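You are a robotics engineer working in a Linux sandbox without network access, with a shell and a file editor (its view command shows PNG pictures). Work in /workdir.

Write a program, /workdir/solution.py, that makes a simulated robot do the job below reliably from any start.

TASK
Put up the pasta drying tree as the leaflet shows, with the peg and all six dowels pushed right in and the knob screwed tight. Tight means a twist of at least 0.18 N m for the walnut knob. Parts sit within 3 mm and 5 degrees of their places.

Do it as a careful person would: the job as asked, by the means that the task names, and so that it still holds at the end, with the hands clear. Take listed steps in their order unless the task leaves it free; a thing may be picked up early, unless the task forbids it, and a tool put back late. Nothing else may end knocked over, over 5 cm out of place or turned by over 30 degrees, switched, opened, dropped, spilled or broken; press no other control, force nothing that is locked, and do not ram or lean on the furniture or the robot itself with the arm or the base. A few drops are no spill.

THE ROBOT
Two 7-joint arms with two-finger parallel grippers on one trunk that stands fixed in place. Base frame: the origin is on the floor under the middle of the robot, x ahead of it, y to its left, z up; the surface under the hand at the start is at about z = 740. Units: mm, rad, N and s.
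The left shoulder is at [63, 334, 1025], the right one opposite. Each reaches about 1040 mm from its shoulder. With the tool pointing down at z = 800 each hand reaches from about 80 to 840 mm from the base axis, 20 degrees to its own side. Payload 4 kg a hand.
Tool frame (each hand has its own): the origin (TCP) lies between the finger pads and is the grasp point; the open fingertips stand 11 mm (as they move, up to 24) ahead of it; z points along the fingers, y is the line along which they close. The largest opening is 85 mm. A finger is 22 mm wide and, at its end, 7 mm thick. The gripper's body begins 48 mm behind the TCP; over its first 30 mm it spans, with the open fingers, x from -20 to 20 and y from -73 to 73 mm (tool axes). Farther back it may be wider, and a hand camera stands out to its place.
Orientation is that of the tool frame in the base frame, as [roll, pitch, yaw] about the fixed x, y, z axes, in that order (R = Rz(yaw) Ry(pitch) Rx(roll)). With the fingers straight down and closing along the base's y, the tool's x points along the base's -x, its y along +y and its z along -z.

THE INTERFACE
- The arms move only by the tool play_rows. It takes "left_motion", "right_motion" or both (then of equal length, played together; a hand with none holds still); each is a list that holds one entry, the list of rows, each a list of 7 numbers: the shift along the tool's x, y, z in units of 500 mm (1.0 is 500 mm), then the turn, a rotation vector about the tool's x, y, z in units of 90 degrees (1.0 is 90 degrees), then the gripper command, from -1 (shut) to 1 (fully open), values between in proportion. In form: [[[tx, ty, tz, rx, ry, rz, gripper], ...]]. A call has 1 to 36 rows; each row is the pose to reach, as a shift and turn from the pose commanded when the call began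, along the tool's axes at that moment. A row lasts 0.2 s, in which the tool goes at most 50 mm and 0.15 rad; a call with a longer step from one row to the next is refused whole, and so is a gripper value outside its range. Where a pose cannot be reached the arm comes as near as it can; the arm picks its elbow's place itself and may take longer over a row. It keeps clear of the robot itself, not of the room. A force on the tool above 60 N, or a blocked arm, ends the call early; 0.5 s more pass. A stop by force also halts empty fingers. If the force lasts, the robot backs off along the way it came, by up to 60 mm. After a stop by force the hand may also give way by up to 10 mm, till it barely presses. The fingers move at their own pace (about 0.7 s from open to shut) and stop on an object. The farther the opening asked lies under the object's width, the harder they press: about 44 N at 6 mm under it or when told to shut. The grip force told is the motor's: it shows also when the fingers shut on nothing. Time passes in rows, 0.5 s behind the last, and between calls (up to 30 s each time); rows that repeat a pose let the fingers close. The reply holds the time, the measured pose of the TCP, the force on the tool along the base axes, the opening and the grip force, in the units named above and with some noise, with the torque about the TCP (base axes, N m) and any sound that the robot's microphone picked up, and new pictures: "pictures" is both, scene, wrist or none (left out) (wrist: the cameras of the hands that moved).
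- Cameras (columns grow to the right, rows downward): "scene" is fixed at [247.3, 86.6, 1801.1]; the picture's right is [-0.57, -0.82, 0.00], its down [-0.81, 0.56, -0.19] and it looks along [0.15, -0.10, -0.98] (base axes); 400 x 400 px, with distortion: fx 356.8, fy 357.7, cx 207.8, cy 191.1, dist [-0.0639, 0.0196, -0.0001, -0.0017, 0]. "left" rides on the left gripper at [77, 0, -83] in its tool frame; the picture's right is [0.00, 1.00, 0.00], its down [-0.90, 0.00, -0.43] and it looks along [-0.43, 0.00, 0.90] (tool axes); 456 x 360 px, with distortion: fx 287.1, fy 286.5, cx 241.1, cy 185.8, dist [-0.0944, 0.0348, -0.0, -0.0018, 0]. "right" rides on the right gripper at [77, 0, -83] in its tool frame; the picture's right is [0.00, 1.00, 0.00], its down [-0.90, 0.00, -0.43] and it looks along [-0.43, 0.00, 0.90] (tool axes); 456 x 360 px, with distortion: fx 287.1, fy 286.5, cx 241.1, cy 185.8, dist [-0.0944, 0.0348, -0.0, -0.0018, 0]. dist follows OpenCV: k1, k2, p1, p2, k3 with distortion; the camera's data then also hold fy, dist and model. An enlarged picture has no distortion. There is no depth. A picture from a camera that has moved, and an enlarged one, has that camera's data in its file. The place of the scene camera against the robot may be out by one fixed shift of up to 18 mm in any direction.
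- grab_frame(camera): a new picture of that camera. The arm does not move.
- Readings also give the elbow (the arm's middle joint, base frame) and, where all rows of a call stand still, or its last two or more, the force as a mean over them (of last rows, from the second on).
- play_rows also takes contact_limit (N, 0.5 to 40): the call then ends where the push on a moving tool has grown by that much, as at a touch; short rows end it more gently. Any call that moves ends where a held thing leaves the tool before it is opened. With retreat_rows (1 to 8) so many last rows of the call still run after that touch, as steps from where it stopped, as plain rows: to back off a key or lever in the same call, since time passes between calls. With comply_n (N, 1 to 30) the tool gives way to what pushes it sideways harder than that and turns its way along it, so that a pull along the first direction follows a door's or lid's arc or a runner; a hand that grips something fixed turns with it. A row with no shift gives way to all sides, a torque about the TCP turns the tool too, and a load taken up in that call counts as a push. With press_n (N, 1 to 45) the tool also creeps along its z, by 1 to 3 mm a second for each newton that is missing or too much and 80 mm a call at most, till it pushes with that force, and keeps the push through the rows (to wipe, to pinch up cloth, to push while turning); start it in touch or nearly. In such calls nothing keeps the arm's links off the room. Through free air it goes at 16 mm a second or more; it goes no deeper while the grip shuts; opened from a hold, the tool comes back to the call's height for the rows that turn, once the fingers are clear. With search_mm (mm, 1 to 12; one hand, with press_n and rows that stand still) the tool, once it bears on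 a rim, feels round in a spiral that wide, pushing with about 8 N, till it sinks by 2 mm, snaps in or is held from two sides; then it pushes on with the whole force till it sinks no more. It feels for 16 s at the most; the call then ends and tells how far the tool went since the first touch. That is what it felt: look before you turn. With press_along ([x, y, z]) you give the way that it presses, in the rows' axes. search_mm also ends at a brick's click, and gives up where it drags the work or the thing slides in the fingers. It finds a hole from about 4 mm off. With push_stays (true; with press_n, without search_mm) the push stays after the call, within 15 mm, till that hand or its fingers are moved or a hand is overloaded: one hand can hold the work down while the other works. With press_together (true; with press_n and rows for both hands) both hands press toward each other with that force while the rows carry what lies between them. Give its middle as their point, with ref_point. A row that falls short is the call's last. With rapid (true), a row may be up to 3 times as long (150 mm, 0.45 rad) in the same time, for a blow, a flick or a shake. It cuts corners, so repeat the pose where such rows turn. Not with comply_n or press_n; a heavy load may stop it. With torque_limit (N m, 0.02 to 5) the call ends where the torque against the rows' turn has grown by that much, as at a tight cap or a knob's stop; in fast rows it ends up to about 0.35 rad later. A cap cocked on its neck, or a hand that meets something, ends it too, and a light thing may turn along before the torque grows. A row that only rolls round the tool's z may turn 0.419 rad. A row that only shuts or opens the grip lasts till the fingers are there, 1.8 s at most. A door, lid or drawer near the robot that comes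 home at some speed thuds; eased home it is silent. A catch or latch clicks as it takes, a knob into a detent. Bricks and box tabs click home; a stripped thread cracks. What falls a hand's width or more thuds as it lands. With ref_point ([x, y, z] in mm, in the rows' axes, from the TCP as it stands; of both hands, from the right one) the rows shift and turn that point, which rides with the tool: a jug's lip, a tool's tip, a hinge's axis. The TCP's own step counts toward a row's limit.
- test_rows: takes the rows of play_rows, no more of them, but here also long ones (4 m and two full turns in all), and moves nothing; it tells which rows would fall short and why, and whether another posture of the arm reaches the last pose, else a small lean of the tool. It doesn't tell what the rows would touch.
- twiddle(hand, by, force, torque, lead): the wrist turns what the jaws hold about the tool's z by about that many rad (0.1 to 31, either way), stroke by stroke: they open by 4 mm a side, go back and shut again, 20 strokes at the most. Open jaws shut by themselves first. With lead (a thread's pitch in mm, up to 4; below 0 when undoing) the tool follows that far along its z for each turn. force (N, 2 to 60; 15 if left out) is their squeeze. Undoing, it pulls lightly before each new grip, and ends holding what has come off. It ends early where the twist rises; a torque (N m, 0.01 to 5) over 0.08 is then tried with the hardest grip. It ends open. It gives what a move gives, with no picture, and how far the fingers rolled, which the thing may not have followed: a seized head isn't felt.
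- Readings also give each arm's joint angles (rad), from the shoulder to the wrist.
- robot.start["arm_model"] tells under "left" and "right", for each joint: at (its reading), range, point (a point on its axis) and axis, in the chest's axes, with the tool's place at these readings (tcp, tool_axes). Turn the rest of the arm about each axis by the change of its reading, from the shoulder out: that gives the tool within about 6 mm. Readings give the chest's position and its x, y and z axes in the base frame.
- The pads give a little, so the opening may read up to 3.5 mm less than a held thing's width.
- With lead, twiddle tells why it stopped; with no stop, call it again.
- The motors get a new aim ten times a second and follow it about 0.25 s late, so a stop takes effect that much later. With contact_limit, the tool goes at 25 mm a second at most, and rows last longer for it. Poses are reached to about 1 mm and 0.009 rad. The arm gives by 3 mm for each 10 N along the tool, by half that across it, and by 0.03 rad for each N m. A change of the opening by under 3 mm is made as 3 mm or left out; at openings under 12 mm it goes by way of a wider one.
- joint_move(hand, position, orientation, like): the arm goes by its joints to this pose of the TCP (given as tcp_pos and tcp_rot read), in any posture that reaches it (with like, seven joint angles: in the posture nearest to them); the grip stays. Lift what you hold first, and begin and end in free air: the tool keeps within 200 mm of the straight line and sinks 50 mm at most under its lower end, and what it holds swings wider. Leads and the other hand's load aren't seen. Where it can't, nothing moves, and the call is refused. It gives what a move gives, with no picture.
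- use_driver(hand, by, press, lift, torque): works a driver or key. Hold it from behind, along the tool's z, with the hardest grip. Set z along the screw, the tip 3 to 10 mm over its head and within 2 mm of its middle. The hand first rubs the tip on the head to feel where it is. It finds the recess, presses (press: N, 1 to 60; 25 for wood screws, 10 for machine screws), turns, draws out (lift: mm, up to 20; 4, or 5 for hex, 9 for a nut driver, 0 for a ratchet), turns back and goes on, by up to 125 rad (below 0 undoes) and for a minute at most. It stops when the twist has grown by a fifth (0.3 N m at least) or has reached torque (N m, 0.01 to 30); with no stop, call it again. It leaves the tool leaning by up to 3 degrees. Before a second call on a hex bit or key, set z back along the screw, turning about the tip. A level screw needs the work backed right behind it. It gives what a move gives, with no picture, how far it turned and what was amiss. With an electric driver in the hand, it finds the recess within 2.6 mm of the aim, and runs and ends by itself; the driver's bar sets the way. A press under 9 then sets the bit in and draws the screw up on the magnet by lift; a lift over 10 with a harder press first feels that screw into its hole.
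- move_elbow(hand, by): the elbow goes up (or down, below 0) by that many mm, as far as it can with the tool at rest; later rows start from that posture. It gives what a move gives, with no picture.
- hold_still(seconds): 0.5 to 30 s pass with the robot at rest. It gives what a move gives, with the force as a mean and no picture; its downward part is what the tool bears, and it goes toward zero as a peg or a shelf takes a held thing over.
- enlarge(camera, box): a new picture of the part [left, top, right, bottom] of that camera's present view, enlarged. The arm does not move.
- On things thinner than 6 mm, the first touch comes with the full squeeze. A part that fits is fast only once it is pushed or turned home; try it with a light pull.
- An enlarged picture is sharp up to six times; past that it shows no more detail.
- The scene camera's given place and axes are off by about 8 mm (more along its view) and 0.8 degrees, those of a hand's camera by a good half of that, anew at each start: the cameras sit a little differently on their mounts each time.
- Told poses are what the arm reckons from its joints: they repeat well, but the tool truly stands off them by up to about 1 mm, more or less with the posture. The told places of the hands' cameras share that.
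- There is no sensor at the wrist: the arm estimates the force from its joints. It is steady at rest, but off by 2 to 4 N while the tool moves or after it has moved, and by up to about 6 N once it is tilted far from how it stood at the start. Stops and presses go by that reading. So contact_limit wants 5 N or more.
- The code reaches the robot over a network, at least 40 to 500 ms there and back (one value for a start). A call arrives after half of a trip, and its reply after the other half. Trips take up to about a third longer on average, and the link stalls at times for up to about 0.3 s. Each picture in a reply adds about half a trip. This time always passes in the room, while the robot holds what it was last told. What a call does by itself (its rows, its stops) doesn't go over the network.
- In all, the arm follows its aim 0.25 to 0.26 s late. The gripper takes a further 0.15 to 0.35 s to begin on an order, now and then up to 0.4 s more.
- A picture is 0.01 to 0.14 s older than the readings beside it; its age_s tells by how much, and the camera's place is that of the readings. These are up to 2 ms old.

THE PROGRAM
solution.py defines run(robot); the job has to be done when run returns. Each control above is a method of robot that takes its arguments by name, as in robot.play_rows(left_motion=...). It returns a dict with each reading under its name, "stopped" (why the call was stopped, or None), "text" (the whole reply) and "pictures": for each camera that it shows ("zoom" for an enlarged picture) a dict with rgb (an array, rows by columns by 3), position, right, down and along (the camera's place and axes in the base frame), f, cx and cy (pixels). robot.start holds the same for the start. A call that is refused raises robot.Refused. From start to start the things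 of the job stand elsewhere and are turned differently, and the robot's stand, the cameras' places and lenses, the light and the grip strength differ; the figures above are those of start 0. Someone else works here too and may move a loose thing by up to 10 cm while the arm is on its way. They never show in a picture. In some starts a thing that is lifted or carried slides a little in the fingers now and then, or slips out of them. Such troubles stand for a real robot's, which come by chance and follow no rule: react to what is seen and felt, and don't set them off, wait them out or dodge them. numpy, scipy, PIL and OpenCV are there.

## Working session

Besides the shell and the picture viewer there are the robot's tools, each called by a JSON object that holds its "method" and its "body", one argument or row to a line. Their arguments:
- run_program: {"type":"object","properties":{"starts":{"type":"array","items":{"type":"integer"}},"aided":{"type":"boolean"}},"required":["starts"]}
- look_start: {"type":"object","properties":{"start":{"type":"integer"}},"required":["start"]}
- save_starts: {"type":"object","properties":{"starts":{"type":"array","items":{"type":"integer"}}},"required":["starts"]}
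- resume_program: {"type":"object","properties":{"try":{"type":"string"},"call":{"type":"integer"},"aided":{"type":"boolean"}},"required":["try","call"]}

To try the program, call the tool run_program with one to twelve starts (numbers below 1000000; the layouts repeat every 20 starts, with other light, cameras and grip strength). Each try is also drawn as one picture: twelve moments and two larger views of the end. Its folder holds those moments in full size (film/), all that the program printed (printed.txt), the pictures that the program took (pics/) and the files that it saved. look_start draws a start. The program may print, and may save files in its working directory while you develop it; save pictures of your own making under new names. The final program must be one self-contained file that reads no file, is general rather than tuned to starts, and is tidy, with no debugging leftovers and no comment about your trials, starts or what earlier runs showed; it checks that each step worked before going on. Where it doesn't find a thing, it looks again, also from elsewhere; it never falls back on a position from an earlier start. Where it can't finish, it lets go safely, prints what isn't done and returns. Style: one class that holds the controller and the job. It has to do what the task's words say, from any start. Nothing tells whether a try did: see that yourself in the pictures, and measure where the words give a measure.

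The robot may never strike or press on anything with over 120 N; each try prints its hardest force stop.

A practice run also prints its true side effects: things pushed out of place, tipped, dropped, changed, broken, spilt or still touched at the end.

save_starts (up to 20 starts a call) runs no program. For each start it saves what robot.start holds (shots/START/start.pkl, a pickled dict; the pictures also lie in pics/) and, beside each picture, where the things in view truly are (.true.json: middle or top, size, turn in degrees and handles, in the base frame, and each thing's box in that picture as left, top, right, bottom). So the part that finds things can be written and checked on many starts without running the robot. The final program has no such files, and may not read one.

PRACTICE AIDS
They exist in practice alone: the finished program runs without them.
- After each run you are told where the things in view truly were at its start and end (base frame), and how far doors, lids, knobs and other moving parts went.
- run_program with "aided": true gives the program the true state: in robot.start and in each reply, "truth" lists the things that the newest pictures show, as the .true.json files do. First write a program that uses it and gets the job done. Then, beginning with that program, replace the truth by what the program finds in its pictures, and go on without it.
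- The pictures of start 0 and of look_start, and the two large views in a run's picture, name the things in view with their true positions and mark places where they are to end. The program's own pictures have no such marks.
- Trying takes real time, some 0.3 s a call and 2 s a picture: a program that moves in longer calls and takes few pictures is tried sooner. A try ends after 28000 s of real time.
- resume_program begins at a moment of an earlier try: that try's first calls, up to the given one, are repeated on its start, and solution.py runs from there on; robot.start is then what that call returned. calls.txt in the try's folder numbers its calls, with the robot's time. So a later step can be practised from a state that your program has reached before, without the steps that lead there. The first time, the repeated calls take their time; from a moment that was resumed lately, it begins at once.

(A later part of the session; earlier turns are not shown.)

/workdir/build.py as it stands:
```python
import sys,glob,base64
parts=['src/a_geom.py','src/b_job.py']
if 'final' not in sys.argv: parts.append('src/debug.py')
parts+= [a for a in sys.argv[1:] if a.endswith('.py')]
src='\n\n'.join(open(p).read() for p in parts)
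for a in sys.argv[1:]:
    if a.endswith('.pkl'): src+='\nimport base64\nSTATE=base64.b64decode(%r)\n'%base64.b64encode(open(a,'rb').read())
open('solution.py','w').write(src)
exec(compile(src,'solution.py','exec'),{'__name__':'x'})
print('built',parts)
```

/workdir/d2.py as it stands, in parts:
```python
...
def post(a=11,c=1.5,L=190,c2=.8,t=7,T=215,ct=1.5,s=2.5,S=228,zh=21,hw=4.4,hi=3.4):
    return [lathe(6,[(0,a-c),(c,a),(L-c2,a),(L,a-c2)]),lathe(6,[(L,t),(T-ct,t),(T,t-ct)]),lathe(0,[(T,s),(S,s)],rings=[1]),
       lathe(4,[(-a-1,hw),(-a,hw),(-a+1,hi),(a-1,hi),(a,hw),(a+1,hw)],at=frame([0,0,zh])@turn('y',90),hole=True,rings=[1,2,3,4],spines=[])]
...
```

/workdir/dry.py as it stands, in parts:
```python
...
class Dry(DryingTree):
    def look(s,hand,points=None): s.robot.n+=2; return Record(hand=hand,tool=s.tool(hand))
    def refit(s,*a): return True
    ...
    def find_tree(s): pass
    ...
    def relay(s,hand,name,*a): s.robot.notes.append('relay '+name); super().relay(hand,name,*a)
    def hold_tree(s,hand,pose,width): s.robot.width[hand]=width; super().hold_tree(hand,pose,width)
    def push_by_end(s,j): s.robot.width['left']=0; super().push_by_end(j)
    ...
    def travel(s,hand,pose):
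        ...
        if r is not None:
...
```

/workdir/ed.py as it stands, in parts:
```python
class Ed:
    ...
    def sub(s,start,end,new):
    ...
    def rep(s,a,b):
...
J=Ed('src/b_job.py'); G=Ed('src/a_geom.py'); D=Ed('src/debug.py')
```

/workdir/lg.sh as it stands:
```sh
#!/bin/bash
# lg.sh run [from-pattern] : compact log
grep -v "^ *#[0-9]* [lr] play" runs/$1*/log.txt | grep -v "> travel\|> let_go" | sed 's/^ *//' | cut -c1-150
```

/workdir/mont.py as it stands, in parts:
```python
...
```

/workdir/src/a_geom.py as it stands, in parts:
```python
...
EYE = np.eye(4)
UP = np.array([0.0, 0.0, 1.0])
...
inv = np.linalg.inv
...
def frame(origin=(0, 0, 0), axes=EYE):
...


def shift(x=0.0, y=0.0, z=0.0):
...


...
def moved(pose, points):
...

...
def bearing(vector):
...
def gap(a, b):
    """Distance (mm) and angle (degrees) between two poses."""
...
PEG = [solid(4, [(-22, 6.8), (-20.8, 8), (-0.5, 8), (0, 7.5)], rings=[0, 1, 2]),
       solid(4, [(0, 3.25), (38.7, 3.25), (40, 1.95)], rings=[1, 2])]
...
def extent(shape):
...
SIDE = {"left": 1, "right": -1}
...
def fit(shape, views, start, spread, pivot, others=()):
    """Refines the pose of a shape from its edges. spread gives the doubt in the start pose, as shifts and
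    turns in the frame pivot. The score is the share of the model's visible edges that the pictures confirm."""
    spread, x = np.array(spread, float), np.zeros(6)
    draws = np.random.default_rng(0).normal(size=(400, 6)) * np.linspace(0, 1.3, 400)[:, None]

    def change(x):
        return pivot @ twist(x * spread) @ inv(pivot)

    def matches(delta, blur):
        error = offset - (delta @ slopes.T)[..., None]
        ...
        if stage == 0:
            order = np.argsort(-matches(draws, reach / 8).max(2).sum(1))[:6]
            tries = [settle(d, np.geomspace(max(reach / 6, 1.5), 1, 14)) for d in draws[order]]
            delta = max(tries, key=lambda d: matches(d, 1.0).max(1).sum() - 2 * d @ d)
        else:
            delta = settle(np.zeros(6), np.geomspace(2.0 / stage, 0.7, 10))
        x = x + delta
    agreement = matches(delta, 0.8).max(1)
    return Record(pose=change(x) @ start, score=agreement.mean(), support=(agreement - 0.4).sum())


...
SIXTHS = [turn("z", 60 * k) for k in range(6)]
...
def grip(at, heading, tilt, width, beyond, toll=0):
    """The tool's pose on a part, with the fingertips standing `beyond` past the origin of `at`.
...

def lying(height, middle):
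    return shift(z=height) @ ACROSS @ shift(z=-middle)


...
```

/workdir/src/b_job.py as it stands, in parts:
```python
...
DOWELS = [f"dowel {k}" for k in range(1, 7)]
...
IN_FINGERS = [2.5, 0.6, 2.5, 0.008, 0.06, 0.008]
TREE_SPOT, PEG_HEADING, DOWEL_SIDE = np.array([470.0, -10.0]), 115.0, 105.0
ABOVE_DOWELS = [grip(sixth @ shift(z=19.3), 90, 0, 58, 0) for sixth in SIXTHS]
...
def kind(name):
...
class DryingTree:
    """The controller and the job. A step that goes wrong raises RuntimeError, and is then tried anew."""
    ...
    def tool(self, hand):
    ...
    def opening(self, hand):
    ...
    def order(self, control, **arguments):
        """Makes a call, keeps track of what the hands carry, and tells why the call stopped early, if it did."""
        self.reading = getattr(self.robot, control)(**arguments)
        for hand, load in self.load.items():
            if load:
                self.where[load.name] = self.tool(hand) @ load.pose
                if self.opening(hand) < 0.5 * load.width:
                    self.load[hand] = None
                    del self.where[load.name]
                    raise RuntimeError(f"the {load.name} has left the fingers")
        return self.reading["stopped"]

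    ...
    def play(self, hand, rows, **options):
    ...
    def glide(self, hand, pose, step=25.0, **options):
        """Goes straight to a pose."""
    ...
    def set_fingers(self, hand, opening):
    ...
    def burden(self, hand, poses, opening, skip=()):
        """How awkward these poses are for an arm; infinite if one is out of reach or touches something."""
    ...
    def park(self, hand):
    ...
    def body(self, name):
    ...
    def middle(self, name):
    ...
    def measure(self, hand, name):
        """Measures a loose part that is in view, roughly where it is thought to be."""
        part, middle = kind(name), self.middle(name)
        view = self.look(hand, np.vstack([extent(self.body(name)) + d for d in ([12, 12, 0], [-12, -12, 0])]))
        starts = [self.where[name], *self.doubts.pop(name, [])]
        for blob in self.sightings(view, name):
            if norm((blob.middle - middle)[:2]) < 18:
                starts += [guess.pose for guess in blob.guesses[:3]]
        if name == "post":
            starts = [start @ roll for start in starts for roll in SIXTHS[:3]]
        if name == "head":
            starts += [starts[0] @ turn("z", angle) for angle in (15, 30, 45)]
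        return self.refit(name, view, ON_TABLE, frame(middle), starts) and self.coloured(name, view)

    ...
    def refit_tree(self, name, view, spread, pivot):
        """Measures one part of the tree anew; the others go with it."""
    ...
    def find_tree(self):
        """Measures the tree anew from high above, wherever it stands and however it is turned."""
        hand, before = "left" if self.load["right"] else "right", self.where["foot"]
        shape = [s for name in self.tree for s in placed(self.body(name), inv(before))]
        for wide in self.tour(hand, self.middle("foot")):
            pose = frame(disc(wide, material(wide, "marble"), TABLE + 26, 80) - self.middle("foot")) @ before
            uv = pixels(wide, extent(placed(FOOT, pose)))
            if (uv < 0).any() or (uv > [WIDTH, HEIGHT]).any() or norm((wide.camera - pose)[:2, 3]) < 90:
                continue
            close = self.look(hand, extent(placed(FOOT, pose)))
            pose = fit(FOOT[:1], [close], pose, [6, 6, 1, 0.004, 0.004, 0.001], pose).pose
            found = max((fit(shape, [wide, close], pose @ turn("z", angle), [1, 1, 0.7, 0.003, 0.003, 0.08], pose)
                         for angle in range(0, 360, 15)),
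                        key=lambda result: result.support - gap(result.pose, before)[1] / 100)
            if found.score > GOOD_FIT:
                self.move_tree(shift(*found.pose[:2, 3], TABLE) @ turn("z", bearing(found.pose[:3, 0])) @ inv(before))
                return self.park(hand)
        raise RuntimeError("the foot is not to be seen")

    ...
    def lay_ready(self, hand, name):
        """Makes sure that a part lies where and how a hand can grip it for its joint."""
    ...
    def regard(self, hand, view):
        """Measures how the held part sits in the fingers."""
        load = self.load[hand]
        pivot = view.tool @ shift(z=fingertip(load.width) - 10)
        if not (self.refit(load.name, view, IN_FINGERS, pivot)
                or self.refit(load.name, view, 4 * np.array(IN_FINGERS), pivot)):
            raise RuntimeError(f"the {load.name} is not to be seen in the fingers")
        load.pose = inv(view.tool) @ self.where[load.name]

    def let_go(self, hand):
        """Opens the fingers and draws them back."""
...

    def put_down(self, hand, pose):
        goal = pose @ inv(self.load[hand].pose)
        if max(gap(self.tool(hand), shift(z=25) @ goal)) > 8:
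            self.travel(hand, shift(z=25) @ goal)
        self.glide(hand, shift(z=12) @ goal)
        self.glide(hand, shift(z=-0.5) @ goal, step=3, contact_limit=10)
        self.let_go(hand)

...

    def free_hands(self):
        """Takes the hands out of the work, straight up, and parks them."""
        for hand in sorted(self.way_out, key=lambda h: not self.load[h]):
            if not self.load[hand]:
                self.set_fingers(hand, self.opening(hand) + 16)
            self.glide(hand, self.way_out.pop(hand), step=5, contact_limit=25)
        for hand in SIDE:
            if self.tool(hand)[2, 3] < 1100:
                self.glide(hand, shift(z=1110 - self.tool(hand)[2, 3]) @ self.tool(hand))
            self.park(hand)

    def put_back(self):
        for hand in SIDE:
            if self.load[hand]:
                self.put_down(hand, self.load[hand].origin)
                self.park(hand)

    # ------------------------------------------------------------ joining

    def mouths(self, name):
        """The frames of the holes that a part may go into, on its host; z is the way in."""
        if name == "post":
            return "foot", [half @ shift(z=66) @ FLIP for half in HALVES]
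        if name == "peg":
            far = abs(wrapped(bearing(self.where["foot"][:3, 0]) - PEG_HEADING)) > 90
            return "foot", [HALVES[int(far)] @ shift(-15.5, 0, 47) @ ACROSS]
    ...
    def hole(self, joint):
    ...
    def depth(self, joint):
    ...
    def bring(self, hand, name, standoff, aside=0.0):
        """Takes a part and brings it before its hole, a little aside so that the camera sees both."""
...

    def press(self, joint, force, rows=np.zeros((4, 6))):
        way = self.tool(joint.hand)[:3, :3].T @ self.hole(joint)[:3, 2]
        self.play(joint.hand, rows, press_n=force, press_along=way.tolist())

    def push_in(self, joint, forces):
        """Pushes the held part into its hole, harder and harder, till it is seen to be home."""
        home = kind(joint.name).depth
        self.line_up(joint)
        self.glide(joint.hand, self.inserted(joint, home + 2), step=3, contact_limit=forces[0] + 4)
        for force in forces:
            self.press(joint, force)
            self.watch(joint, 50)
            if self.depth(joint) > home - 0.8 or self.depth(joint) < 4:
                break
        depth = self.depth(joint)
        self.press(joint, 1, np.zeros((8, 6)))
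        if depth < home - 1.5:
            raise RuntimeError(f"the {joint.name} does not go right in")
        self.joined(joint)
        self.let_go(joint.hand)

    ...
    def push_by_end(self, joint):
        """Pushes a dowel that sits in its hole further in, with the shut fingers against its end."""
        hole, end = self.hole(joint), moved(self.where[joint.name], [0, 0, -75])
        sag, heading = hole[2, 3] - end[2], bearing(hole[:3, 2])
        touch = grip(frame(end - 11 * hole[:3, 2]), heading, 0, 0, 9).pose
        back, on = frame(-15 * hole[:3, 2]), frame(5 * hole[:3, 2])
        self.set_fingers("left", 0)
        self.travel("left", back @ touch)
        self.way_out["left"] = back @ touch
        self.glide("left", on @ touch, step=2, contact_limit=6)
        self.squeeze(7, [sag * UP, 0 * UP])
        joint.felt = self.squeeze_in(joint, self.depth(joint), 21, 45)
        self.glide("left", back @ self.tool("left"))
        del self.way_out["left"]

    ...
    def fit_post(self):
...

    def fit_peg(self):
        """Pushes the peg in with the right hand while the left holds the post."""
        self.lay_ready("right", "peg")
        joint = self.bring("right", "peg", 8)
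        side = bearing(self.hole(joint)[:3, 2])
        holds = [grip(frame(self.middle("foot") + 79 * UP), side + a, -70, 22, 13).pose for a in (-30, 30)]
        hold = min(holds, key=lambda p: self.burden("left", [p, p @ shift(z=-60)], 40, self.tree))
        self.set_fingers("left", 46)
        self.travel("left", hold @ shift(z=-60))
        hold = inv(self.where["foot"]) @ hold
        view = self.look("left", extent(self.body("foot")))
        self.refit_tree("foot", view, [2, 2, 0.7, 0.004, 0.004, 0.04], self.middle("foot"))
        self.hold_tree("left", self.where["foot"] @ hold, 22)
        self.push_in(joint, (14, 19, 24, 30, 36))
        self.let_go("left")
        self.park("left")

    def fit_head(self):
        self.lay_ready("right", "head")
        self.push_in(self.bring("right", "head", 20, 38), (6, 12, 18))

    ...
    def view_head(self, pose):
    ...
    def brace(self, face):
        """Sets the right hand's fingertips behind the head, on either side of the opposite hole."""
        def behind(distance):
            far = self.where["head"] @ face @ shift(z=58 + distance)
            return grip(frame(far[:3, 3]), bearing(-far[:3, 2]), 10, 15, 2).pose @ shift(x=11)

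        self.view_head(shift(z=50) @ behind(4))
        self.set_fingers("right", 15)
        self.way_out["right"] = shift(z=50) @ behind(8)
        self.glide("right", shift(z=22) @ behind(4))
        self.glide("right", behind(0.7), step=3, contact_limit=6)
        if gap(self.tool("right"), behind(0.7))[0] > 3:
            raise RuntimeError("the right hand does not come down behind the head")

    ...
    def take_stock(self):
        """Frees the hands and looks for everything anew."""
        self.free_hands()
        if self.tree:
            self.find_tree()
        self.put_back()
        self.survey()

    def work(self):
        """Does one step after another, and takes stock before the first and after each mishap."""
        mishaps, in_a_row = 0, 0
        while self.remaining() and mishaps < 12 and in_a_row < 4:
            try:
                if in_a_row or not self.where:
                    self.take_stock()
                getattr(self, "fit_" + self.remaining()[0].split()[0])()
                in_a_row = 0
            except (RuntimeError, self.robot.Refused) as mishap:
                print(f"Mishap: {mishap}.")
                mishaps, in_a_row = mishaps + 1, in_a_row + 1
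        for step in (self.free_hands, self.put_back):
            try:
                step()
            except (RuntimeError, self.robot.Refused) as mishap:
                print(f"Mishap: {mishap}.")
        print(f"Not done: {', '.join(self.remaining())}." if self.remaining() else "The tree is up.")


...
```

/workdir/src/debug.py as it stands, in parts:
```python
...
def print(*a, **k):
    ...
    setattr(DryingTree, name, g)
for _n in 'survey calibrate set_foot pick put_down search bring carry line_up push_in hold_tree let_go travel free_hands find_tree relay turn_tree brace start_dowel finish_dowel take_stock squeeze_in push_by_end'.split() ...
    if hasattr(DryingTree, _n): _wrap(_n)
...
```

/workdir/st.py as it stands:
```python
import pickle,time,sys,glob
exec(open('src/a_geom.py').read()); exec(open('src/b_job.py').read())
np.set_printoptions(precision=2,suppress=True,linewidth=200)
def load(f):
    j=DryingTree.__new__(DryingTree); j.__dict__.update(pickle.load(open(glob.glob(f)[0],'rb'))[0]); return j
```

```bash
cd /workdir && cp -r src src_bak_022 && cat ed.py && cat > p.py <<'E'
from ed import *
G.rep('''    turns in the frame pivot. The score is the share of the model's visible edges that the pictures confirm."""''',
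'''    turns in the frame pivot. The score is the share of the model's visible edges that the pictures confirm;
    it is low too if they fail to confirm the few edges that fix the shape along its axis."""''')
G.rep('''    return Record(pose=change(x) @ start, score=agreement.mean(), support=(agreement - 0.4).sum())''',
'''    endwise = (slopes[:, :3] / spread[:3] @ pivot[:3, :3].T @ start[:3, 2]) ** 2
    score = min(agreement.mean(), 0.15 + (agreement @ endwise + 1) / (endwise.sum() + 1))
    return Record(pose=change(x) @ start, score=score, support=(agreement - 0.4).sum())''')
G.rep('''def lying(height''','''def prod(point, heading, tilt, opening):
    """The tool's pose that sets the foremost edge of the leaning fingertips on a point."""
    return grip(frame(point), heading, tilt, opening, 0).pose @ shift(x=11 * np.sign(tilt))


def lying(height''')
J.rep('''                if self.opening(hand) < 0.5 * load.width:
                    self.load[hand] = None
                    del self.where[load.name]
                    raise RuntimeError(f"the {load.name} has left the fingers")
''','''                if self.opening(hand) < 2.5:
                    self.load[hand] = None
                    del self.where[load.name]
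                    raise RuntimeError(f"the {load.name} has left the fingers")
                if abs(self.opening(hand) - load.width) > 4.5:
                    load.width = self.opening(hand)
                    raise RuntimeError(f"the {load.name} has slid in the fingers")
''')
J.rep('''        if name == "post":
            starts = [start @ roll for start in starts for roll in SIXTHS[:3]]
''','''        if name == "post" or name in DOWELS:
            starts += [start @ slide for start in starts[:2] for slide in SLIDES]
        if name == "post":
            starts = [start @ roll for start in starts for roll in SIXTHS[:3]]
''')
J.rep('''TREE_SPOT, PEG''','''SLIDES = [shift(z=z) for z in (-5, 5, -10, 10, -15, 15)]
TREE_SPOT, PEG''')
J.rep('''                or self.refit(load.name, view, 4 * np.array(IN_FINGERS), pivot)):''',
'''                or self.refit(load.name, view, 4 * np.array(IN_FINGERS), pivot,
                              [self.where[load.name] @ slide for slide in [EYE, *SLIDES]])):''')
J.sub('''    def put_down(self''','''    def hold_tree(''','''    def put_down(self, hand, pose, height=25):
        goal = pose @ inv(self.load[hand].pose)
        if max(gap(self.tool(hand), shift(z=height) @ goal)) > 8:
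            self.travel(hand, shift(z=height) @ goal)
        self.glide(hand, shift(z=height - 13) @ goal)
        self.glide(hand, shift(z=-0.5) @ goal, step=3, contact_limit=10)
        self.let_go(hand)

''')
J.sub('''    def free_hands(self''','''    # ------------------------------------------------------------ joining''','''    def free_hands(self):
        """Takes the hands out of the work, puts back what they hold, and parks them."""
        for hand in sorted(self.way_out, key=lambda h: not self.load[h]):
            if not self.load[hand]:
                self.set_fingers(hand, self.opening(hand) + 16)
            self.glide(hand, self.way_out.pop(hand), step=5, contact_limit=25)
        for hand in sorted(SIDE, key=lambda h: bool(self.load[h])):
            if self.load[hand]:
                self.put_down(hand, self.load[hand].origin, 75)
            if self.tool(hand)[2, 3] < 1100:
                self.glide(hand, shift(z=1110 - self.tool(hand)[2, 3]) @ self.tool(hand))
            self.park(hand)

''')
J.rep('''        depth = self.depth(joint)
        self.press(joint, 1, np.zeros((8, 6)))
        if depth < home - 1.5:
''','''        depth = self.depth(joint)
        if force > 6:
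            self.press(joint, 6)
        if depth < home - 1.5:
''')
J.rep('''    def press(self, joint, force, rows=np.zeros((4, 6))):''','''    def press(self, joint, force):''')
J.rep('''self.play(joint.hand, rows, press_n''','''self.play(joint.hand, np.zeros((4, 6)), press_n''')
J.sub('''        hole, end = self.hole(joint), moved(self.where[joint.name], [0, 0, -75])''','''        self.set_fingers("left", 0)''',
'''        hole, end = self.hole(joint), moved(self.where[joint.name], [0, 0, -75])
        back, on, sag = frame(-15 * hole[:3, 2]), frame(5 * hole[:3, 2]), hole[2, 3] - end[2]
        touches = {tilt: prod(end, bearing(-hole[:3, 2]), -tilt, 0) for tilt in (45, 35, 25, 12)}
        touch = touches[min(touches, key=lambda t: self.burden("left", [back @ touches[t]], 0, self.tree) - t / 6)]
''')
J.rep('''with the shut fingers against its end."""''','''with the shut fingers against its end.
        They lean as far as the arm allows, since the wrist is too weak for a hard push across the hand."""''')
J.sub('''    def fit_peg(self''','''    def fit_head(''','''    def hold_post(self, side):
        """Grips the post low down with the left hand, from about this side."""
        holds = [grip(frame(self.middle("foot") + 79 * UP), side + a, -70, 22, 13).pose for a in (-30, 30)]
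        hold = min(holds, key=lambda p: self.burden("left", [p, p @ shift(z=-60)], 40, self.tree))
        self.set_fingers("left", 46)
        self.travel("left", hold @ shift(z=-60))
        hold = inv(self.where["foot"]) @ hold
        view = self.look("left", extent(self.body("foot")))
        self.refit_tree("foot", view, [2, 2, 0.7, 0.004, 0.004, 0.04], self.middle("foot"))
        self.hold_tree("left", self.where["foot"] @ hold, 22)

    def finish_peg(self):
        """Pushes the peg by its end till it is seen to be home."""
        joint, peg = self.pending, kind("peg")
        for force, short in ((10, 0.8), (18, 1.4), (30, 1.4), (0, 1.4)):
            viewpoint = self.where["peg"] @ peg.grips[0].pose @ shift(z=-45)
            if gap(self.tool("right"), viewpoint)[0] > 25:
                self.travel("right", viewpoint)
            view = self.look("right", moved(self.hole(joint), 30 * (2 * np.array(list(np.ndindex(2, 2, 2))) - 1)))
            self.refit_tree("foot", view, [1.5, 1.5, 1, 0.006, 0.006, 0.03], self.hole(joint)[:3, 3])
            starts = [self.hole(joint) @ shift(z=-out) for out in (0, 4, 8)]
            if not self.refit("peg", view, [0.2, 0.2, 2, 0.02, 0.02, 0.02], self.hole(joint), starts):
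                raise RuntimeError("the peg is not to be seen in the foot")
            if self.depth(joint) > peg.depth - short:
                self.pending = None
                return
            if force:
                way = self.hole(joint)[:3, 2]
                touch = prod(moved(self.where["peg"], [0, 0, -22]), bearing(way), 30, 0)
                self.way_out["right"] = viewpoint
                self.set_fingers("right", 0)
                self.glide("right", frame(-10 * way) @ touch)
                self.glide("right", frame(30 * way) @ touch, step=2, contact_limit=force)
                self.glide("right", self.way_out.pop("right"))
                self.set_fingers("right", 32)
        raise RuntimeError("the peg does not go right in")

    def fit_peg(self):
        """Pushes the peg in with the right hand while the left holds the post."""
        if not self.pending:
            self.lay_ready("right", "peg")
        joint = self.pending or self.bring("right", "peg", 8)
        self.hold_post(bearing(self.hole(joint)[:3, 2]))
        if not self.pending:
            self.push_in(joint, (11, 16, 22))
            self.pending = joint
        self.finish_peg()
        self.let_go("left")
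        self.park("left")

''')
J.sub('''            far = self.where["head"] @ face @ shift(z=58 + distance)''','''        if gap(self.tool("right"), behind(0.7))''',
'''            far = self.where["head"] @ face @ shift(z=58 + distance)
            return prod(far[:3, 3], bearing(far[:3, 2]), -45, 15)

        self.view_head(shift(z=55) @ behind(4))
        self.set_fingers("right", 15)
        self.way_out["right"] = shift(z=55) @ behind(8)
        self.glide("right", shift(z=28) @ behind(4))
        self.glide("right", behind(0.7), step=3, contact_limit=6)
''')
J.rep('''            self.find_tree()
        self.put_back()
''','''            self.find_tree()
''')
J.rep('''        hand, before = "left" if self.load["right"] else "right", self.where["foot"]''','''        hand, before = "right", self.where["foot"]''')
J.rep('''        for step in (self.free_hands, self.put_back):
            try:
                step()
            except (RuntimeError, self.robot.Refused) as mishap:
                print(f"Mishap: {mishap}.")
''','''        for _ in range(3):
            try:
                self.free_hands()
                break
            except (RuntimeError, self.robot.Refused) as mishap:
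                print(f"Mishap: {mishap}.")
''')
E
python3 p.py && python3 build.py && cat dry.py | head -120
```

```text
class Ed:
    def __init__(s,f): s.f=f; s.s=open(f).read()
    def sub(s,start,end,new):
        a=s.s.index(start); b=s.s.index(end,a) if end else len(s.s)
        s.s=s.s[:a]+new+s.s[b:]; s.w()
    def rep(s,a,b):
        assert s.s.count(a)==1,(s.s.count(a),a)
        s.s=s.s.replace(a,b); s.w()
    def w(s): open(s.f,'w').write(s.s)
J=Ed('src/b_job.py'); G=Ed('src/a_geom.py'); D=Ed('src/debug.py')
built ['src/a_geom.py', 'src/b_job.py', 'src/debug.py']
"""kinematic dry run on true layouts"""
from st import *
import json,re,io,contextlib
def layout(s):
    T={}
    for f in glob.glob(f'shots/{s}/pics/*true.json'):
        for t in json.load(open(f))['things']: T[(t['name'],tuple(t['centre']))]=t
    return list(T.values())
class Fake:
    class Refused(Exception): pass
    def __init__(r,s):
        r.start=pickle.load(open(f'shots/{s}/start.pkl','rb')); r.r={k:v for k,v in r.start.items() if k!='pictures'}; r.width={'left':0,'right':0}; r.notes=[]; r.n=0; r.cost=0
    def put(r,h,T,q):
        r.r=dict(r.r); r.r[h+'_tcp_pos']=T[:3,3].tolist(); r.r[h+'_tcp_rot']=Rotation.from_matrix(T[:3,:3]).as_euler('xyz').tolist(); r.r[h+'_joint angles']=list(q); r.r['stopped']=None; r.r[h+'_gripper_force']=39
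    def joint_move(r,hand,position,orientation,like):
        r.n+=1; r.put(hand,frame(position,Rotation.from_euler('xyz',orientation).as_matrix()),like); return r.r
    def play_rows(r,**a):
        r.n+=1
        for h in SIDE:
            if h+'_motion' in a:
                row=np.array(a[h+'_motion'][0][-1]); T=r.job.tool(h)@twist(row[:6]*([500]*3+[np.pi/2]*3)); q=r.job.joints(h)
                opts=[j for sw in range(-15,80,5) for j,e in inverse(h,T,sw) if (abs(j)<JOINT_RANGE).all()]
                if not opts: r.notes.append(f'{h} unreachable {T[:3,3].round()}')
                else:
                    q2=min(opts,key=lambda j:norm(j-q))
                    if abs(q2-q).max()>1.3: r.notes.append(f'{h} jump {abs(q2-q).max():.1f} at {T[:3,3].round()}')
                    q=q2
                r.put(h,T,q); r.r[h+'_opening']=max((row[6]+1)*42.5,r.width[h] if row[6]==-1 else 0)
        return r.r
    def twiddle(r,**a): r.r=dict(r.r,stopped='torque asked',right_opening=38); return r.r
class Dry(DryingTree):
    def look(s,hand,points=None): s.robot.n+=2; return Record(hand=hand,tool=s.tool(hand))
    def refit(s,*a): return True
    def measure(s,*a): return True
    def coloured(s,*a): return True
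    def find_tree(s): pass
    def search(s,hand,names,near=None):
        for k,v in enumerate(s.tour(hand,near)):
            if k: break
        for n in names:
            if n not in s.tree and n not in s.where: s.where[n]=s.truth[n]
    def calibrate(s,hand):
        n=0
        for heading, tilts in ((10, (15, 0)), (-70, (15, 0)), (-160, (-40, -25)), (-240, (5, -15, -30))):
            poses = [s.viewpoint(hand, s.middle("foot"), -heading * SIDE[hand], t, 240) for t in tilts]
            poses = [pose for pose in poses if s.burden(hand, [pose,shift(z=-15) @ pose], 85) < 2.5]
            if poses: s.travel(hand,poses[0]); n+=1
        if n<4: s.robot.notes.append(f'{hand} {n} views')
    def take(s,hand,name,hold):
        s.robot.width[hand]=hold.width; ok=super().take(hand,name,hold)
        if hold.toll: s.robot.notes.append(f'{name} toll')
        return ok
    def relay(s,hand,name,*a): s.robot.notes.append('relay '+name); super().relay(hand,name,*a)
    def hold_tree(s,hand,pose,width): s.robot.width[hand]=width; super().hold_tree(hand,pose,width)
    def push_by_end(s,j): s.robot.width['left']=0; super().push_by_end(j)
    def squeeze_in(s,*a): return True
    def dowel_depth(s,j):
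        j.n=getattr(j,'n',0)+1; return 10 if j.n==1 and len(s.tree) in (6,11) else 19
    def routes(s,hand,pose):
        for r in super().routes(hand,pose):
            s.last=r; yield r
    def travel(s,hand,pose):
        q=s.joints(hand); s.last=None; sl=None
        r=next(s.routes(hand,pose),None)
        if r is not None:
            sl=s.slack(hand,[q]+[j for _,j in r])
            if sl<0: s.robot.notes.append(f'{hand} slack {sl:.0f} to {pose[:3,3].round()} ({len(s.tree)})')
        super().travel(hand,pose)
def make(s,flip,cls=Dry):
    r=Fake(s); j=cls(r); r.job=j; j.truth={}; k=0; rng=np.random.default_rng(s); leaf=None
    for t in layout(s):
        n=t['name'].split()[-1]; at=shift(*t['centre'][:2],TABLE); y=t['yaw']
        if n=='foot': j.truth[n]=at@turn('z',y+90)
        if n in('head','knob'): j.truth[n]=at@turn('z',y+30)
        if n=='post': j.truth[n]=at@turn('z',y+180*(flip&1))@lying(11,114)
        if n=='peg': j.truth[n]=at@turn('z',y+90+180*(flip>>1))@lying(8,9)
        if n=='rest':
            j.truth[n]=at@turn('z',y+90)
            for k in range(6): j.truth[f'dowel {k+1}']=j.truth[n]@shift(0,34*k-85,16)@lying(5,0)
        if n=='leaflet': leaf=at@turn('z',y+90)
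    leaf=shift(850,0,TABLE) if leaf is None else leaf
    edge=moved(leaf,[(-96,y,0) for y in range(-210,211,12)])
    j.backdrop=cKDTree([(x+.45*h,y,TABLE+h) for x,y,_ in edge for h in range(0,290,12)])
    return j
if __name__=='__main__':
    for a in sys.argv[2:]:
        t=time.time(); j=make(int(a),int(sys.argv[1])); o=io.StringIO()
        with contextlib.redirect_stdout(o): j.work()
        print(a,'%.0fs'%(time.time()-t),j.robot.n,j.where['foot'][:2,3].round(),' | '.join(dict.fromkeys(o.getvalue().strip().split('\n'))),list(dict.fromkeys(j.robot.notes)),flush=True)
```

```bash
cd /workdir && cat dryall.sh; (bash dryall.sh 1 0 19 > dry_023.txt 2>&1 &) ; sed -i "s/ squeeze_in push_by_end'/ squeeze_in push_by_end finish_peg hold_post'/" src/debug.py; cat > e6.py <<'E'
def experiment(job):
    job.fit_post()
    real = job.let_go
    def lg(hand):
        if hand == "right" and job.tree[-1] == "peg":
            job.glide("right", frame(-4 * job.where["peg"][:3, 2]) @ job.tool("right"))
        real(hand)
    job.let_go = lg
    try: job.fit_peg()
    finally: del job.let_go
    job.work()
E
python3 build.py e6.py runs/022_start16/state_049_fit_post.pkl; nproc
```

```text
export OMP_NUM_THREADS=1 OPENBLAS_NUM_THREADS=1
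python3 dry.py $1 $(seq $2 2 $3) > d_a.txt 2>&1 &
python3 dry.py $1 $(seq $(($2+1)) 2 $3) > d_b.txt 2>&1; wait; cat d_a.txt d_b.txt | sort -n | sed 's/The tree is up./OK/; s/, dowel [0-9]//g' | cut -c1-260
built ['src/a_geom.py', 'src/b_job.py', 'src/debug.py', 'e6.py']
2
```

{"method": "resume_program", "body": {
  "try": "022_start16",
  "call": 49
}}

```text
start 16: the program ran to its end; ended at 229 s after 21 calls; force stops 0; side effects: none; picture: runs/023_start16/film.png
truly, at the start (base frame, mm): marble foot middle [336.0, 45.0, 773.0], turned -164.0 degrees; beech post middle [567.0, -304.0, 751.0], turned 19.0 degrees; walnut peg middle [309.0, -287.0, 748.0], turned 85.0 degrees; walnut head middle [500.0, -58.0, 753.0], turned -89.0 degrees; beech dowel middle [503.0, 397.0, 761.0], turned -20.0 degrees; beech dowel middle [491.0, 365.0, 761.0], turned -20.0 degrees; beech dowel middle [479.0, 333.0, 761.0], turned -20.0 degrees; beech dowel middle [468.0, 302.0, 761.0], turned -20.0 degrees; beech dowel middle [456.0, 270.0, 761.0], turned -20.0 degrees; beech dowel middle [444.0, 238.0, 761.0], turned -20.0 degrees; walnut knob middle [382.0, -394.0, 754.0], turned -80.0 degrees; dowel rest middle [473.0, 317.0, 750.0], turned -110.0 degrees; leaflet middle [757.0, 14.0, 873.0], turned -90.0 degrees
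truly, at the end (base frame, mm): marble foot middle [336.0, 45.0, 773.0], turned -164.0 degrees; beech post middle [336.0, 45.0, 880.0], turned -164.0 degrees; walnut peg middle [309.0, -287.0, 748.0], turned 85.0 degrees; walnut head middle [500.0, -58.0, 753.0], turned -89.0 degrees; beech dowel middle [503.0, 397.0, 761.0], turned -20.0 degrees; beech dowel middle [491.0, 365.0, 761.0], turned -20.0 degrees; beech dowel middle [479.0, 333.0, 761.0], turned -20.0 degrees; beech dowel middle [468.0, 302.0, 761.0], turned -20.0 degrees; beech dowel middle [456.0, 270.0, 761.0], turned -20.0 degrees; beech dowel middle [444.0, 238.0, 761.0], turned -20.0 degrees; walnut knob middle [382.0, -394.0, 754.0], turned -80.0 degrees; dowel rest middle [473.0, 317.0, 750.0], turned -110.0 degrees; leaflet middle [757.0, 14.0, 873.0], turned -90.0 degrees
calls 70 t 228.3 tree ['foot', 'post']
Error AttributeError("Can't get local object 'experiment.<locals>.lg'") [('run', 1630), ('experiment', 1645), ('_save', 1615)]
```

```bash
cd /workdir && ./lg.sh 023_start16 | head -20; cat > e6.py <<'E'
_lg = DryingTree.let_go
def lg(job, hand):
    if hand == "right" and job.tree[-1] == "peg":
        job.glide("right", frame(-4 * job.where["peg"][:3, 2]) @ job.tool("right"))
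    _lg(job, hand)
DryingTree.let_go = lg
E
python3 build.py e6.py runs/022_start16/state_049_fit_post.pkl
```

```text
> fit_post() #49
> bring(right, post, 10) #49
> pick(right, post, .., ..) #49
fit #53 post True score 0.91 at [ 566.7 -304.4  751.5] moved [ 8.7 -9.8  0.5] rot [0.  0.  0.4]
fit #57 post True score 0.92 at [ 566.8 -304.6  751.7] moved [ 0.2 -0.2  0.2] rot [-0.  0. -0.]
> push_in(.., (6, 12, 18)) #60
> line_up(..) #60
fit #63 post True score 0.75 at [335.8  46.1 930. ] moved [-0.6  0.   0.2] rot [-0.1  0.1  0. ]
fit #63 foot True score 0.91 at [336.6  44.3 766. ] moved [-0.2 -1.5  0. ] rot [-0.  -0.   0.1]
fit #68 post True score 0.73 at [336.7  44.7 880.4] moved [ 0.3 -0.7  0.1] rot [-0.4 -0.2 -0. ]
fit #68 foot True score 0.88 at [336.5  44.4 766. ] moved [-0.  0.  0.] rot [-0.1  0.   0. ]
depth post 39.7
Error AttributeError("Can't get local object 'experiment.<locals>.lg'") [('run', 1630), ('experiment', 1645), ('_save', 1615)]
built ['src/a_geom.py', 'src/b_job.py', 'src/debug.py', 'e6.py']
```

{"method": "resume_program", "body": {
  "try": "022_start16",
  "call": 49
}}

```text
start 16: the program ran to its end; ended at 1604 s after 543 calls; force stops 0; side effects: none; picture: runs/024_start16/film.png
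truly, at the start (base frame, mm): marble foot middle [336.0, 45.0, 773.0], turned -164.0 degrees; beech post middle [567.0, -304.0, 751.0], turned 19.0 degrees; walnut peg middle [309.0, -287.0, 748.0], turned 85.0 degrees; walnut head middle [500.0, -58.0, 753.0], turned -89.0 degrees; beech dowel middle [503.0, 397.0, 761.0], turned -20.0 degrees; beech dowel middle [491.0, 365.0, 761.0], turned -20.0 degrees; beech dowel middle [479.0, 333.0, 761.0], turned -20.0 degrees; beech dowel middle [468.0, 302.0, 761.0], turned -20.0 degrees; beech dowel middle [456.0, 270.0, 761.0], turned -20.0 degrees; beech dowel middle [444.0, 238.0, 761.0], turned -20.0 degrees; walnut knob middle [382.0, -394.0, 754.0], turned -80.0 degrees; dowel rest middle [473.0, 317.0, 750.0], turned -110.0 degrees; leaflet middle [757.0, 14.0, 873.0], turned -90.0 degrees
truly, at the end (base frame, mm): marble foot middle [339.0, 53.0, 773.0], turned -103.0 degrees; beech post middle [339.0, 53.0, 880.0], turned -103.0 degrees; walnut peg middle [346.0, 51.0, 787.0], turned 75.0 degrees; walnut head middle [339.0, 53.0, 969.0], turned -103.0 degrees; beech dowel middle [314.0, 134.0, 969.0], turned -73.0 degrees; beech dowel middle [397.0, 115.0, 969.0], turned 47.0 degrees; beech dowel middle [422.0, 33.0, 969.0], turned -13.0 degrees; beech dowel middle [364.0, -29.0, 969.0], turned -73.0 degrees; beech dowel middle [281.0, -9.0, 969.0], turned -133.0 degrees; beech dowel middle [256.0, 72.0, 969.0], turned 167.0 degrees; walnut knob middle [339.0, 53.0, 996.0], turned 52.0 degrees; dowel rest middle [474.0, 319.0, 750.0], turned -110.0 degrees
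calls 586 t 1603.8 tree ['foot', 'post', 'peg', 'head', 'knob', 'dowel 2', 'dowel 1', 'dowel 4', 'dowel 3', 'dowel 6', 'dowel 5']
```

```bash
cd /workdir; cat > sq.sh <<'E'
#!/bin/bash
grep -h "squeeze [0-9]\|> start_dowel\|> push_by_end\|depth dowel" runs/$1/log.txt | sed 's/^ *//' | awk '/^>/{printf "\n%s %s | ", $2, $3} /^depth/{printf "(d %s) ", $4} /^squeeze/{printf "%s:%s ", $2, $4}' ; echo
E
chmod +x sq.sh; ./sq.sh 024_start16; awk '/> push_in\(.., \(11/{p=1} /> fit_head/{p=0} p' runs/024_start16/log.txt | cut -c1-170 | sed 's/^ *//'; cat dry_023.txt
```

```text
start_dowel(dowel 2) | 7:184.2 (d 9.2) 14:183.9 17:183.8 1:186.7 (d 6.6) 
push_by_end(..) #211 | 7:250.5 (d 6.6) 21:248.5 25:241.7 25:236.9 29:236.8 1:240.6 (d 18.8) 
start_dowel(dowel 1) | 7:184.6 (d 9.8) 14:183.9 17:180.8 17:178.7 17:177.4 17:177.0 1:178.6 (d 12.6) 
push_by_end(..) #284 | 7:243.7 (d 12.6) 21:237.0 25:236.8 1:238.7 (d 18.8) 
start_dowel(dowel 4) | 7:183.6 (d 9.8) 14:184.0 17:183.6 1:185.7 (d 7.0) 
push_by_end(..) #352 | 7:250.6 (d 7.0) 21:249.4 25:249.0 29:242.9 29:240.8 33:236.4 37:235.8 1:238.9 (d 19.1) 
start_dowel(dowel 3) | 7:184.0 (d 10.4) 14:183.9 17:183.7 1:187.2 (d 6.9) 
push_by_end(..) #424 | 7:250.2 (d 6.9) 21:249.5 25:243.2 25:240.0 25:238.4 29:236.8 33:236.6 1:239.3 (d 19.3) 
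start_dowel(dowel 6) | 7:184.3 (d 9.9) 14:183.7 17:183.6 1:186.2 (d 7.4) 
push_by_end(..) #496 | 7:250.1 (d 7.4) 21:246.7 21:244.0 21:243.1 25:236.8 29:236.7 1:239.1 (d 19.4) 
start_dowel(dowel 5) | 7:183.2 (d 8.9) 14:183.1 17:182.8 1:183.8 (d 7.2) 
push_by_end(..) #563 | 7:250.5 (d 7.2) 21:247.7 21:244.5 21:243.8 25:237.1 29:236.6 1:239.8 (d 19.9) 
> push_in(.., (11, 16, 22)) #90
> line_up(..) #90
#91 r play [360.5, -36.9, 808.2] F[0.9, -1.2, -0.6] T[0.53, 0.17, 0.04] op 16.1/29 
fit #93 peg True score 0.61 at [351.7  -5.4 787.1] moved [ 0.3  0.2 -0.1] rot [-0.1 -0.  -0.4]
fit #93 foot True score 0.72 at [336.6  45.3 765.7] moved [ 0.6 -1.  -0.1] rot [-0.   0.1  0.3]
#94 r play [360.7, -38.5, 807.2] F[0.0, -2.6, -1.3] T[0.62, 0.12, -0.01] op 16.1/29 
#95 r play [348.0, 6.9, 808.4] F[-1.6, -7.2, 0.0] T[0.44, -0.21, -0.12] op 16.1/28 {'contact_limit': 15.0}
#96 r play [348.1, 7.6, 808.4] F[-0.5, -10.6, 0.5] T[0.28, -0.25, -0.13] op 16.1/29 {'press_n': 11.0}
fit #98 peg True score 0.48 at [338.9  39.4 787.2] moved [0.  0.3 0.1] rot [0.1 0.1 0. ]
fit #98 foot True score 0.80 at [336.7  45.7 766.1] moved [0.2 0.4 0.4] rot [ 0.   0.  -0.7]
depth peg 39.8
#99 r play [348.3, 7.7, 808.3] F[-1.4, -6.3, -0.4] T[0.31, -0.23, -0.12] op 16.1/29 {'press_n': 6.0}
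#100 r play [348.5, 5.5, 808.3] F[-1.5, -2.6, -0.5] T[0.6, -0.13, -0.07] op 16.1/29 
> let_go(right) #100
#101 r play [348.5, 5.5, 808.4] F[-1.5, -2.5, -0.5] T[0.61, -0.11, -0.06] op 32.0/0 
#102 r play [355.0, -15.3, 847.2] F[-1.1, -1.9, 0.6] T[0.29, -0.07, -0.08] op 32.0/0 
> finish_peg() #102
fit #104 foot True score 0.82 at [336.8  45.8 765.8] moved [ 0.   0.1 -0.2] rot [ 0.  -0.   0.7]
fit #104 peg True score 0.75 at [339.5  36.2 787. ] moved [ 0.9 -3.4  0.1] rot [ 1.1  0.1 -0.1]
depth peg 36.5
#105 r play [354.4, -16.3, 847.0] F[-0.6, -1.4, 0.6] T[0.28, 0.02, -0.1] op 0.0/23 
#106 r play [357.2, -23.8, 803.1] F[0.5, -1.1, 0.0] T[0.25, 0.03, 0.11] op 0.0/23 
#107 r play [353.7, -11.3, 803.2] F[-2.2, -4.2, 0.0] T[0.59, -0.29, -0.18] op 0.0/19 {'contact_limit': 10.0} stopped in row 10 (right hand): TOUCH
#108 r play [352.6, -13.1, 846.7] F[0.0, -2.1, -0.3] T[0.44, 0.09, -0.07] op 0.0/23 
#109 r play [352.8, -13.0, 846.6] F[0.1, -2.1, -0.2] T[0.43, 0.1, -0.06] op 32.0/0 
fit #111 foot True score 0.86 at [336.7  45.6 765.8] moved [-0.  -0.2  0. ] rot [ 0.1  0.  -0. ]
fit #111 peg True score 0.75 at [338.9  37.8 787. ] moved [-0.5  1.8  0. ] rot [-0.1 -0.3 -0.5]
depth peg 38.4
#112 r play [352.8, -13.0, 846.6] F[0.0, -2.0, -0.2] T[0.43, 0.1, -0.07] op 0.0/24 
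#113 r play [355.9, -23.1, 802.3] F[-0.8, -2.3, 0.5] T[0.53, 0.06, 0.08] op 0.0/24 
#114 r play [353.0, -8.2, 802.5] F[-0.6, -1.3, -0.6] T[0.36, 0.06, -0.03] op 0.0/19 {'contact_limit': 18.0} stopped in row 14 (right hand): TOUCH
#115 r play [353.6, -18.4, 845.4] F[-0.6, -2.2, 1.3] T[0.48, -0.03, 0.02] op 0.0/24 
#116 r play [353.6, -18.3, 845.2] F[-0.6, -2.2, 1.3] T[0.48, -0.02, 0.03] op 32.0/0 
fit #118 foot True score 0.83 at [336.5  48.7 765.7] moved [-0.2  3.1 -0.1] rot [-0.1 -0.   0. ]
fit #118 peg True score 0.77 at [338.5  41.1 786.9] moved [-0.1  0.2 -0. ] rot [ 0.2 -0.   0.2]
depth peg 38.6
> let_go(left) #118
#119 l play [338.6, 60.1, 848.9] F[1.3, -1.1, -1.5] T[0.16, -0.01, -0.03] op 38.0/0 
#120 l play [348.8, 101.4, 864.0] F[0.7, -2.3, -0.9] T[0.05, -0.13, 0.14] op 38.0/0 
> travel(left, [ 290.  420. 1130.]) #120
#122 l join [289.6, 419.5, 1249.7] F[0.8, 1.2, -0.3] T[-0.08, 0.05, 0.03] op 38.0/0 {'like': [-2.54, 0.16, -2.42, 1.3, 0.12, 1.96, 1.21], 'got': [-2.4, 0.16, -2.22, 1
0 70s 405 [521. -22.] OK []
1 70s 406 [450.  19.] OK []
2 15s 388 [380. -53.] OK ['relay post']
3 128s 421 [425. -25.] OK ['right slack -4 to [432. -39. 941.] (1)']
4 59s 405 [515.   5.] OK []
5 72s 400 [517.  -3.] OK ['post toll']
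6 42s 434 [485. -55.] OK ['relay head', 'relay peg']
7 94s 411 [507.  45.] OK ['left jump 2.7 at [ 429.  334. 1110.]']
8 111s 423 [461. -31.] OK ['left jump 2.2 at [ 458.  292. 1110.]', 'relay peg']
9 55s 412 [485.  35.] OK ['relay peg']
10 61s 401 [515. -25.] OK []
11 90s 394 [500. -39.] OK ['post toll']
12 36s 407 [414. -72.] OK ['post toll']
13 26s 401 [440.  80.] OK []
14 60s 396 [498.  34.] OK ['post toll', 'relay knob', 'knob toll']
15 73s 417 [425. -10.] OK []
16 31s 388 [336.  45.] OK []
17 44s 409 [515. -25.] OK []
18 68s 400 [485.  35.] OK ['left slack -24 to [ 290.  420. 1130.] (0)']
19 68s 419 [499. -37.] OK ['post toll', 'relay peg']
```

View /workdir/runs/024_start16/film.png

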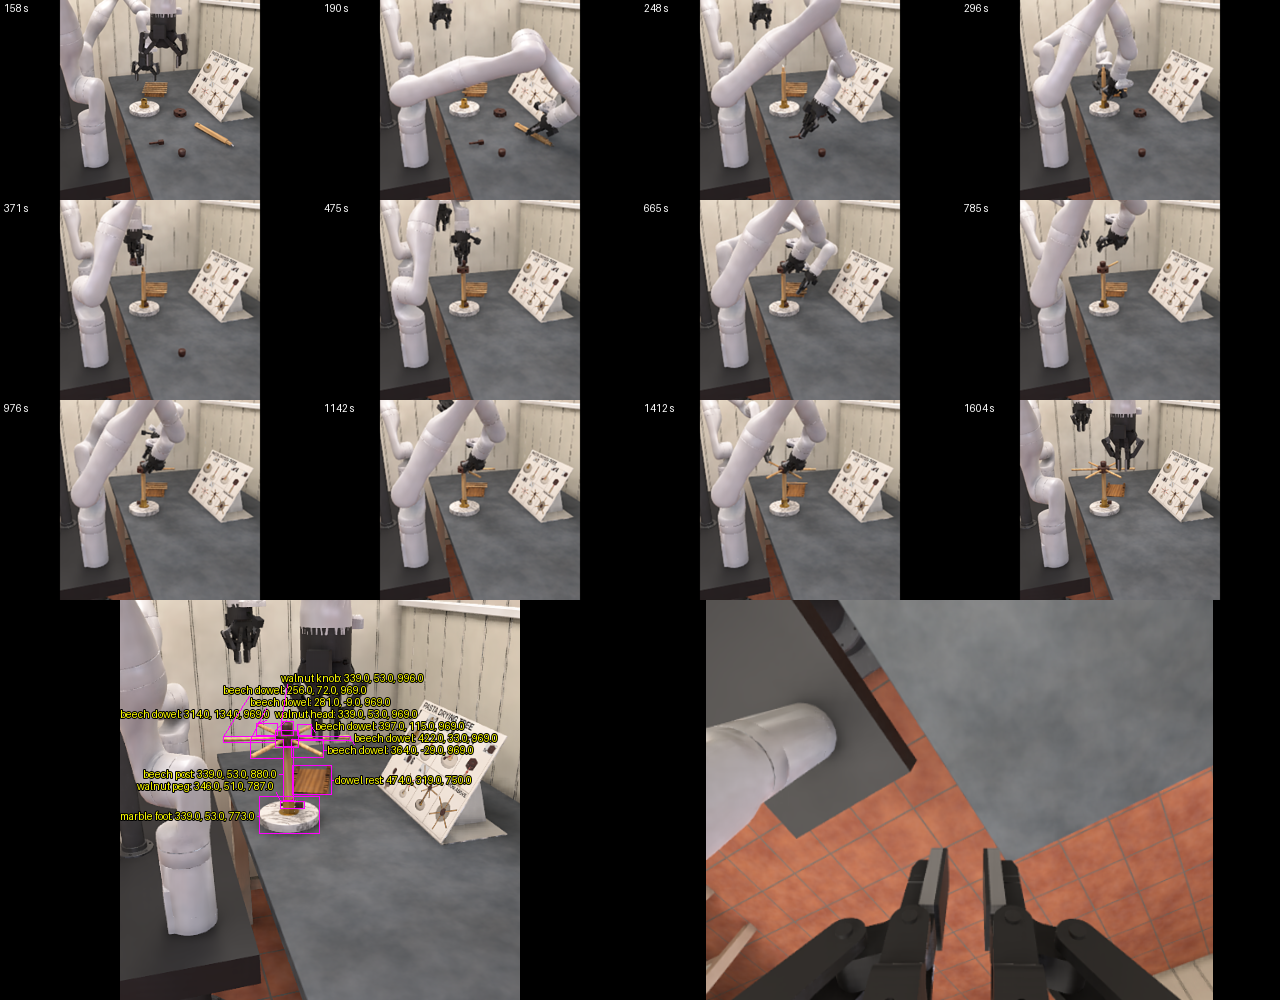

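```bash
cd /workdir && for s in 0 12 14 2; do ./sq.sh 022_start$s | grep -o "(d [0-9.]*) $" | tr -d '\n'; echo; done; python3 mont.py 2 0.8 runs/024_start16/o{098,118}.jpg
```

```text
(d 19.0) (d 19.2) (d 19.0) (d 18.1) (d 18.4) (d 19.6) (d 16.0) (d 19.2) 
(d 18.9) (d 19.1) (d 19.2) (d 14.2) (d 19.6) (d 7.8) (d 19.3) (d 18.7) (d 19.7) 
(d 19.0) (d 18.8) (d 19.1) (d 8.1) (d 18.7) (d 6.9) (d 19.3) (d 19.0) 
(d 8.2) (d 19.3) (d 7.0) (d 16.3) (d 16.1) (d 18.1) (d 19.1) (d 7.4) (d 19.8) (d 19.1) (d 12.0) (d 19.8) 
```

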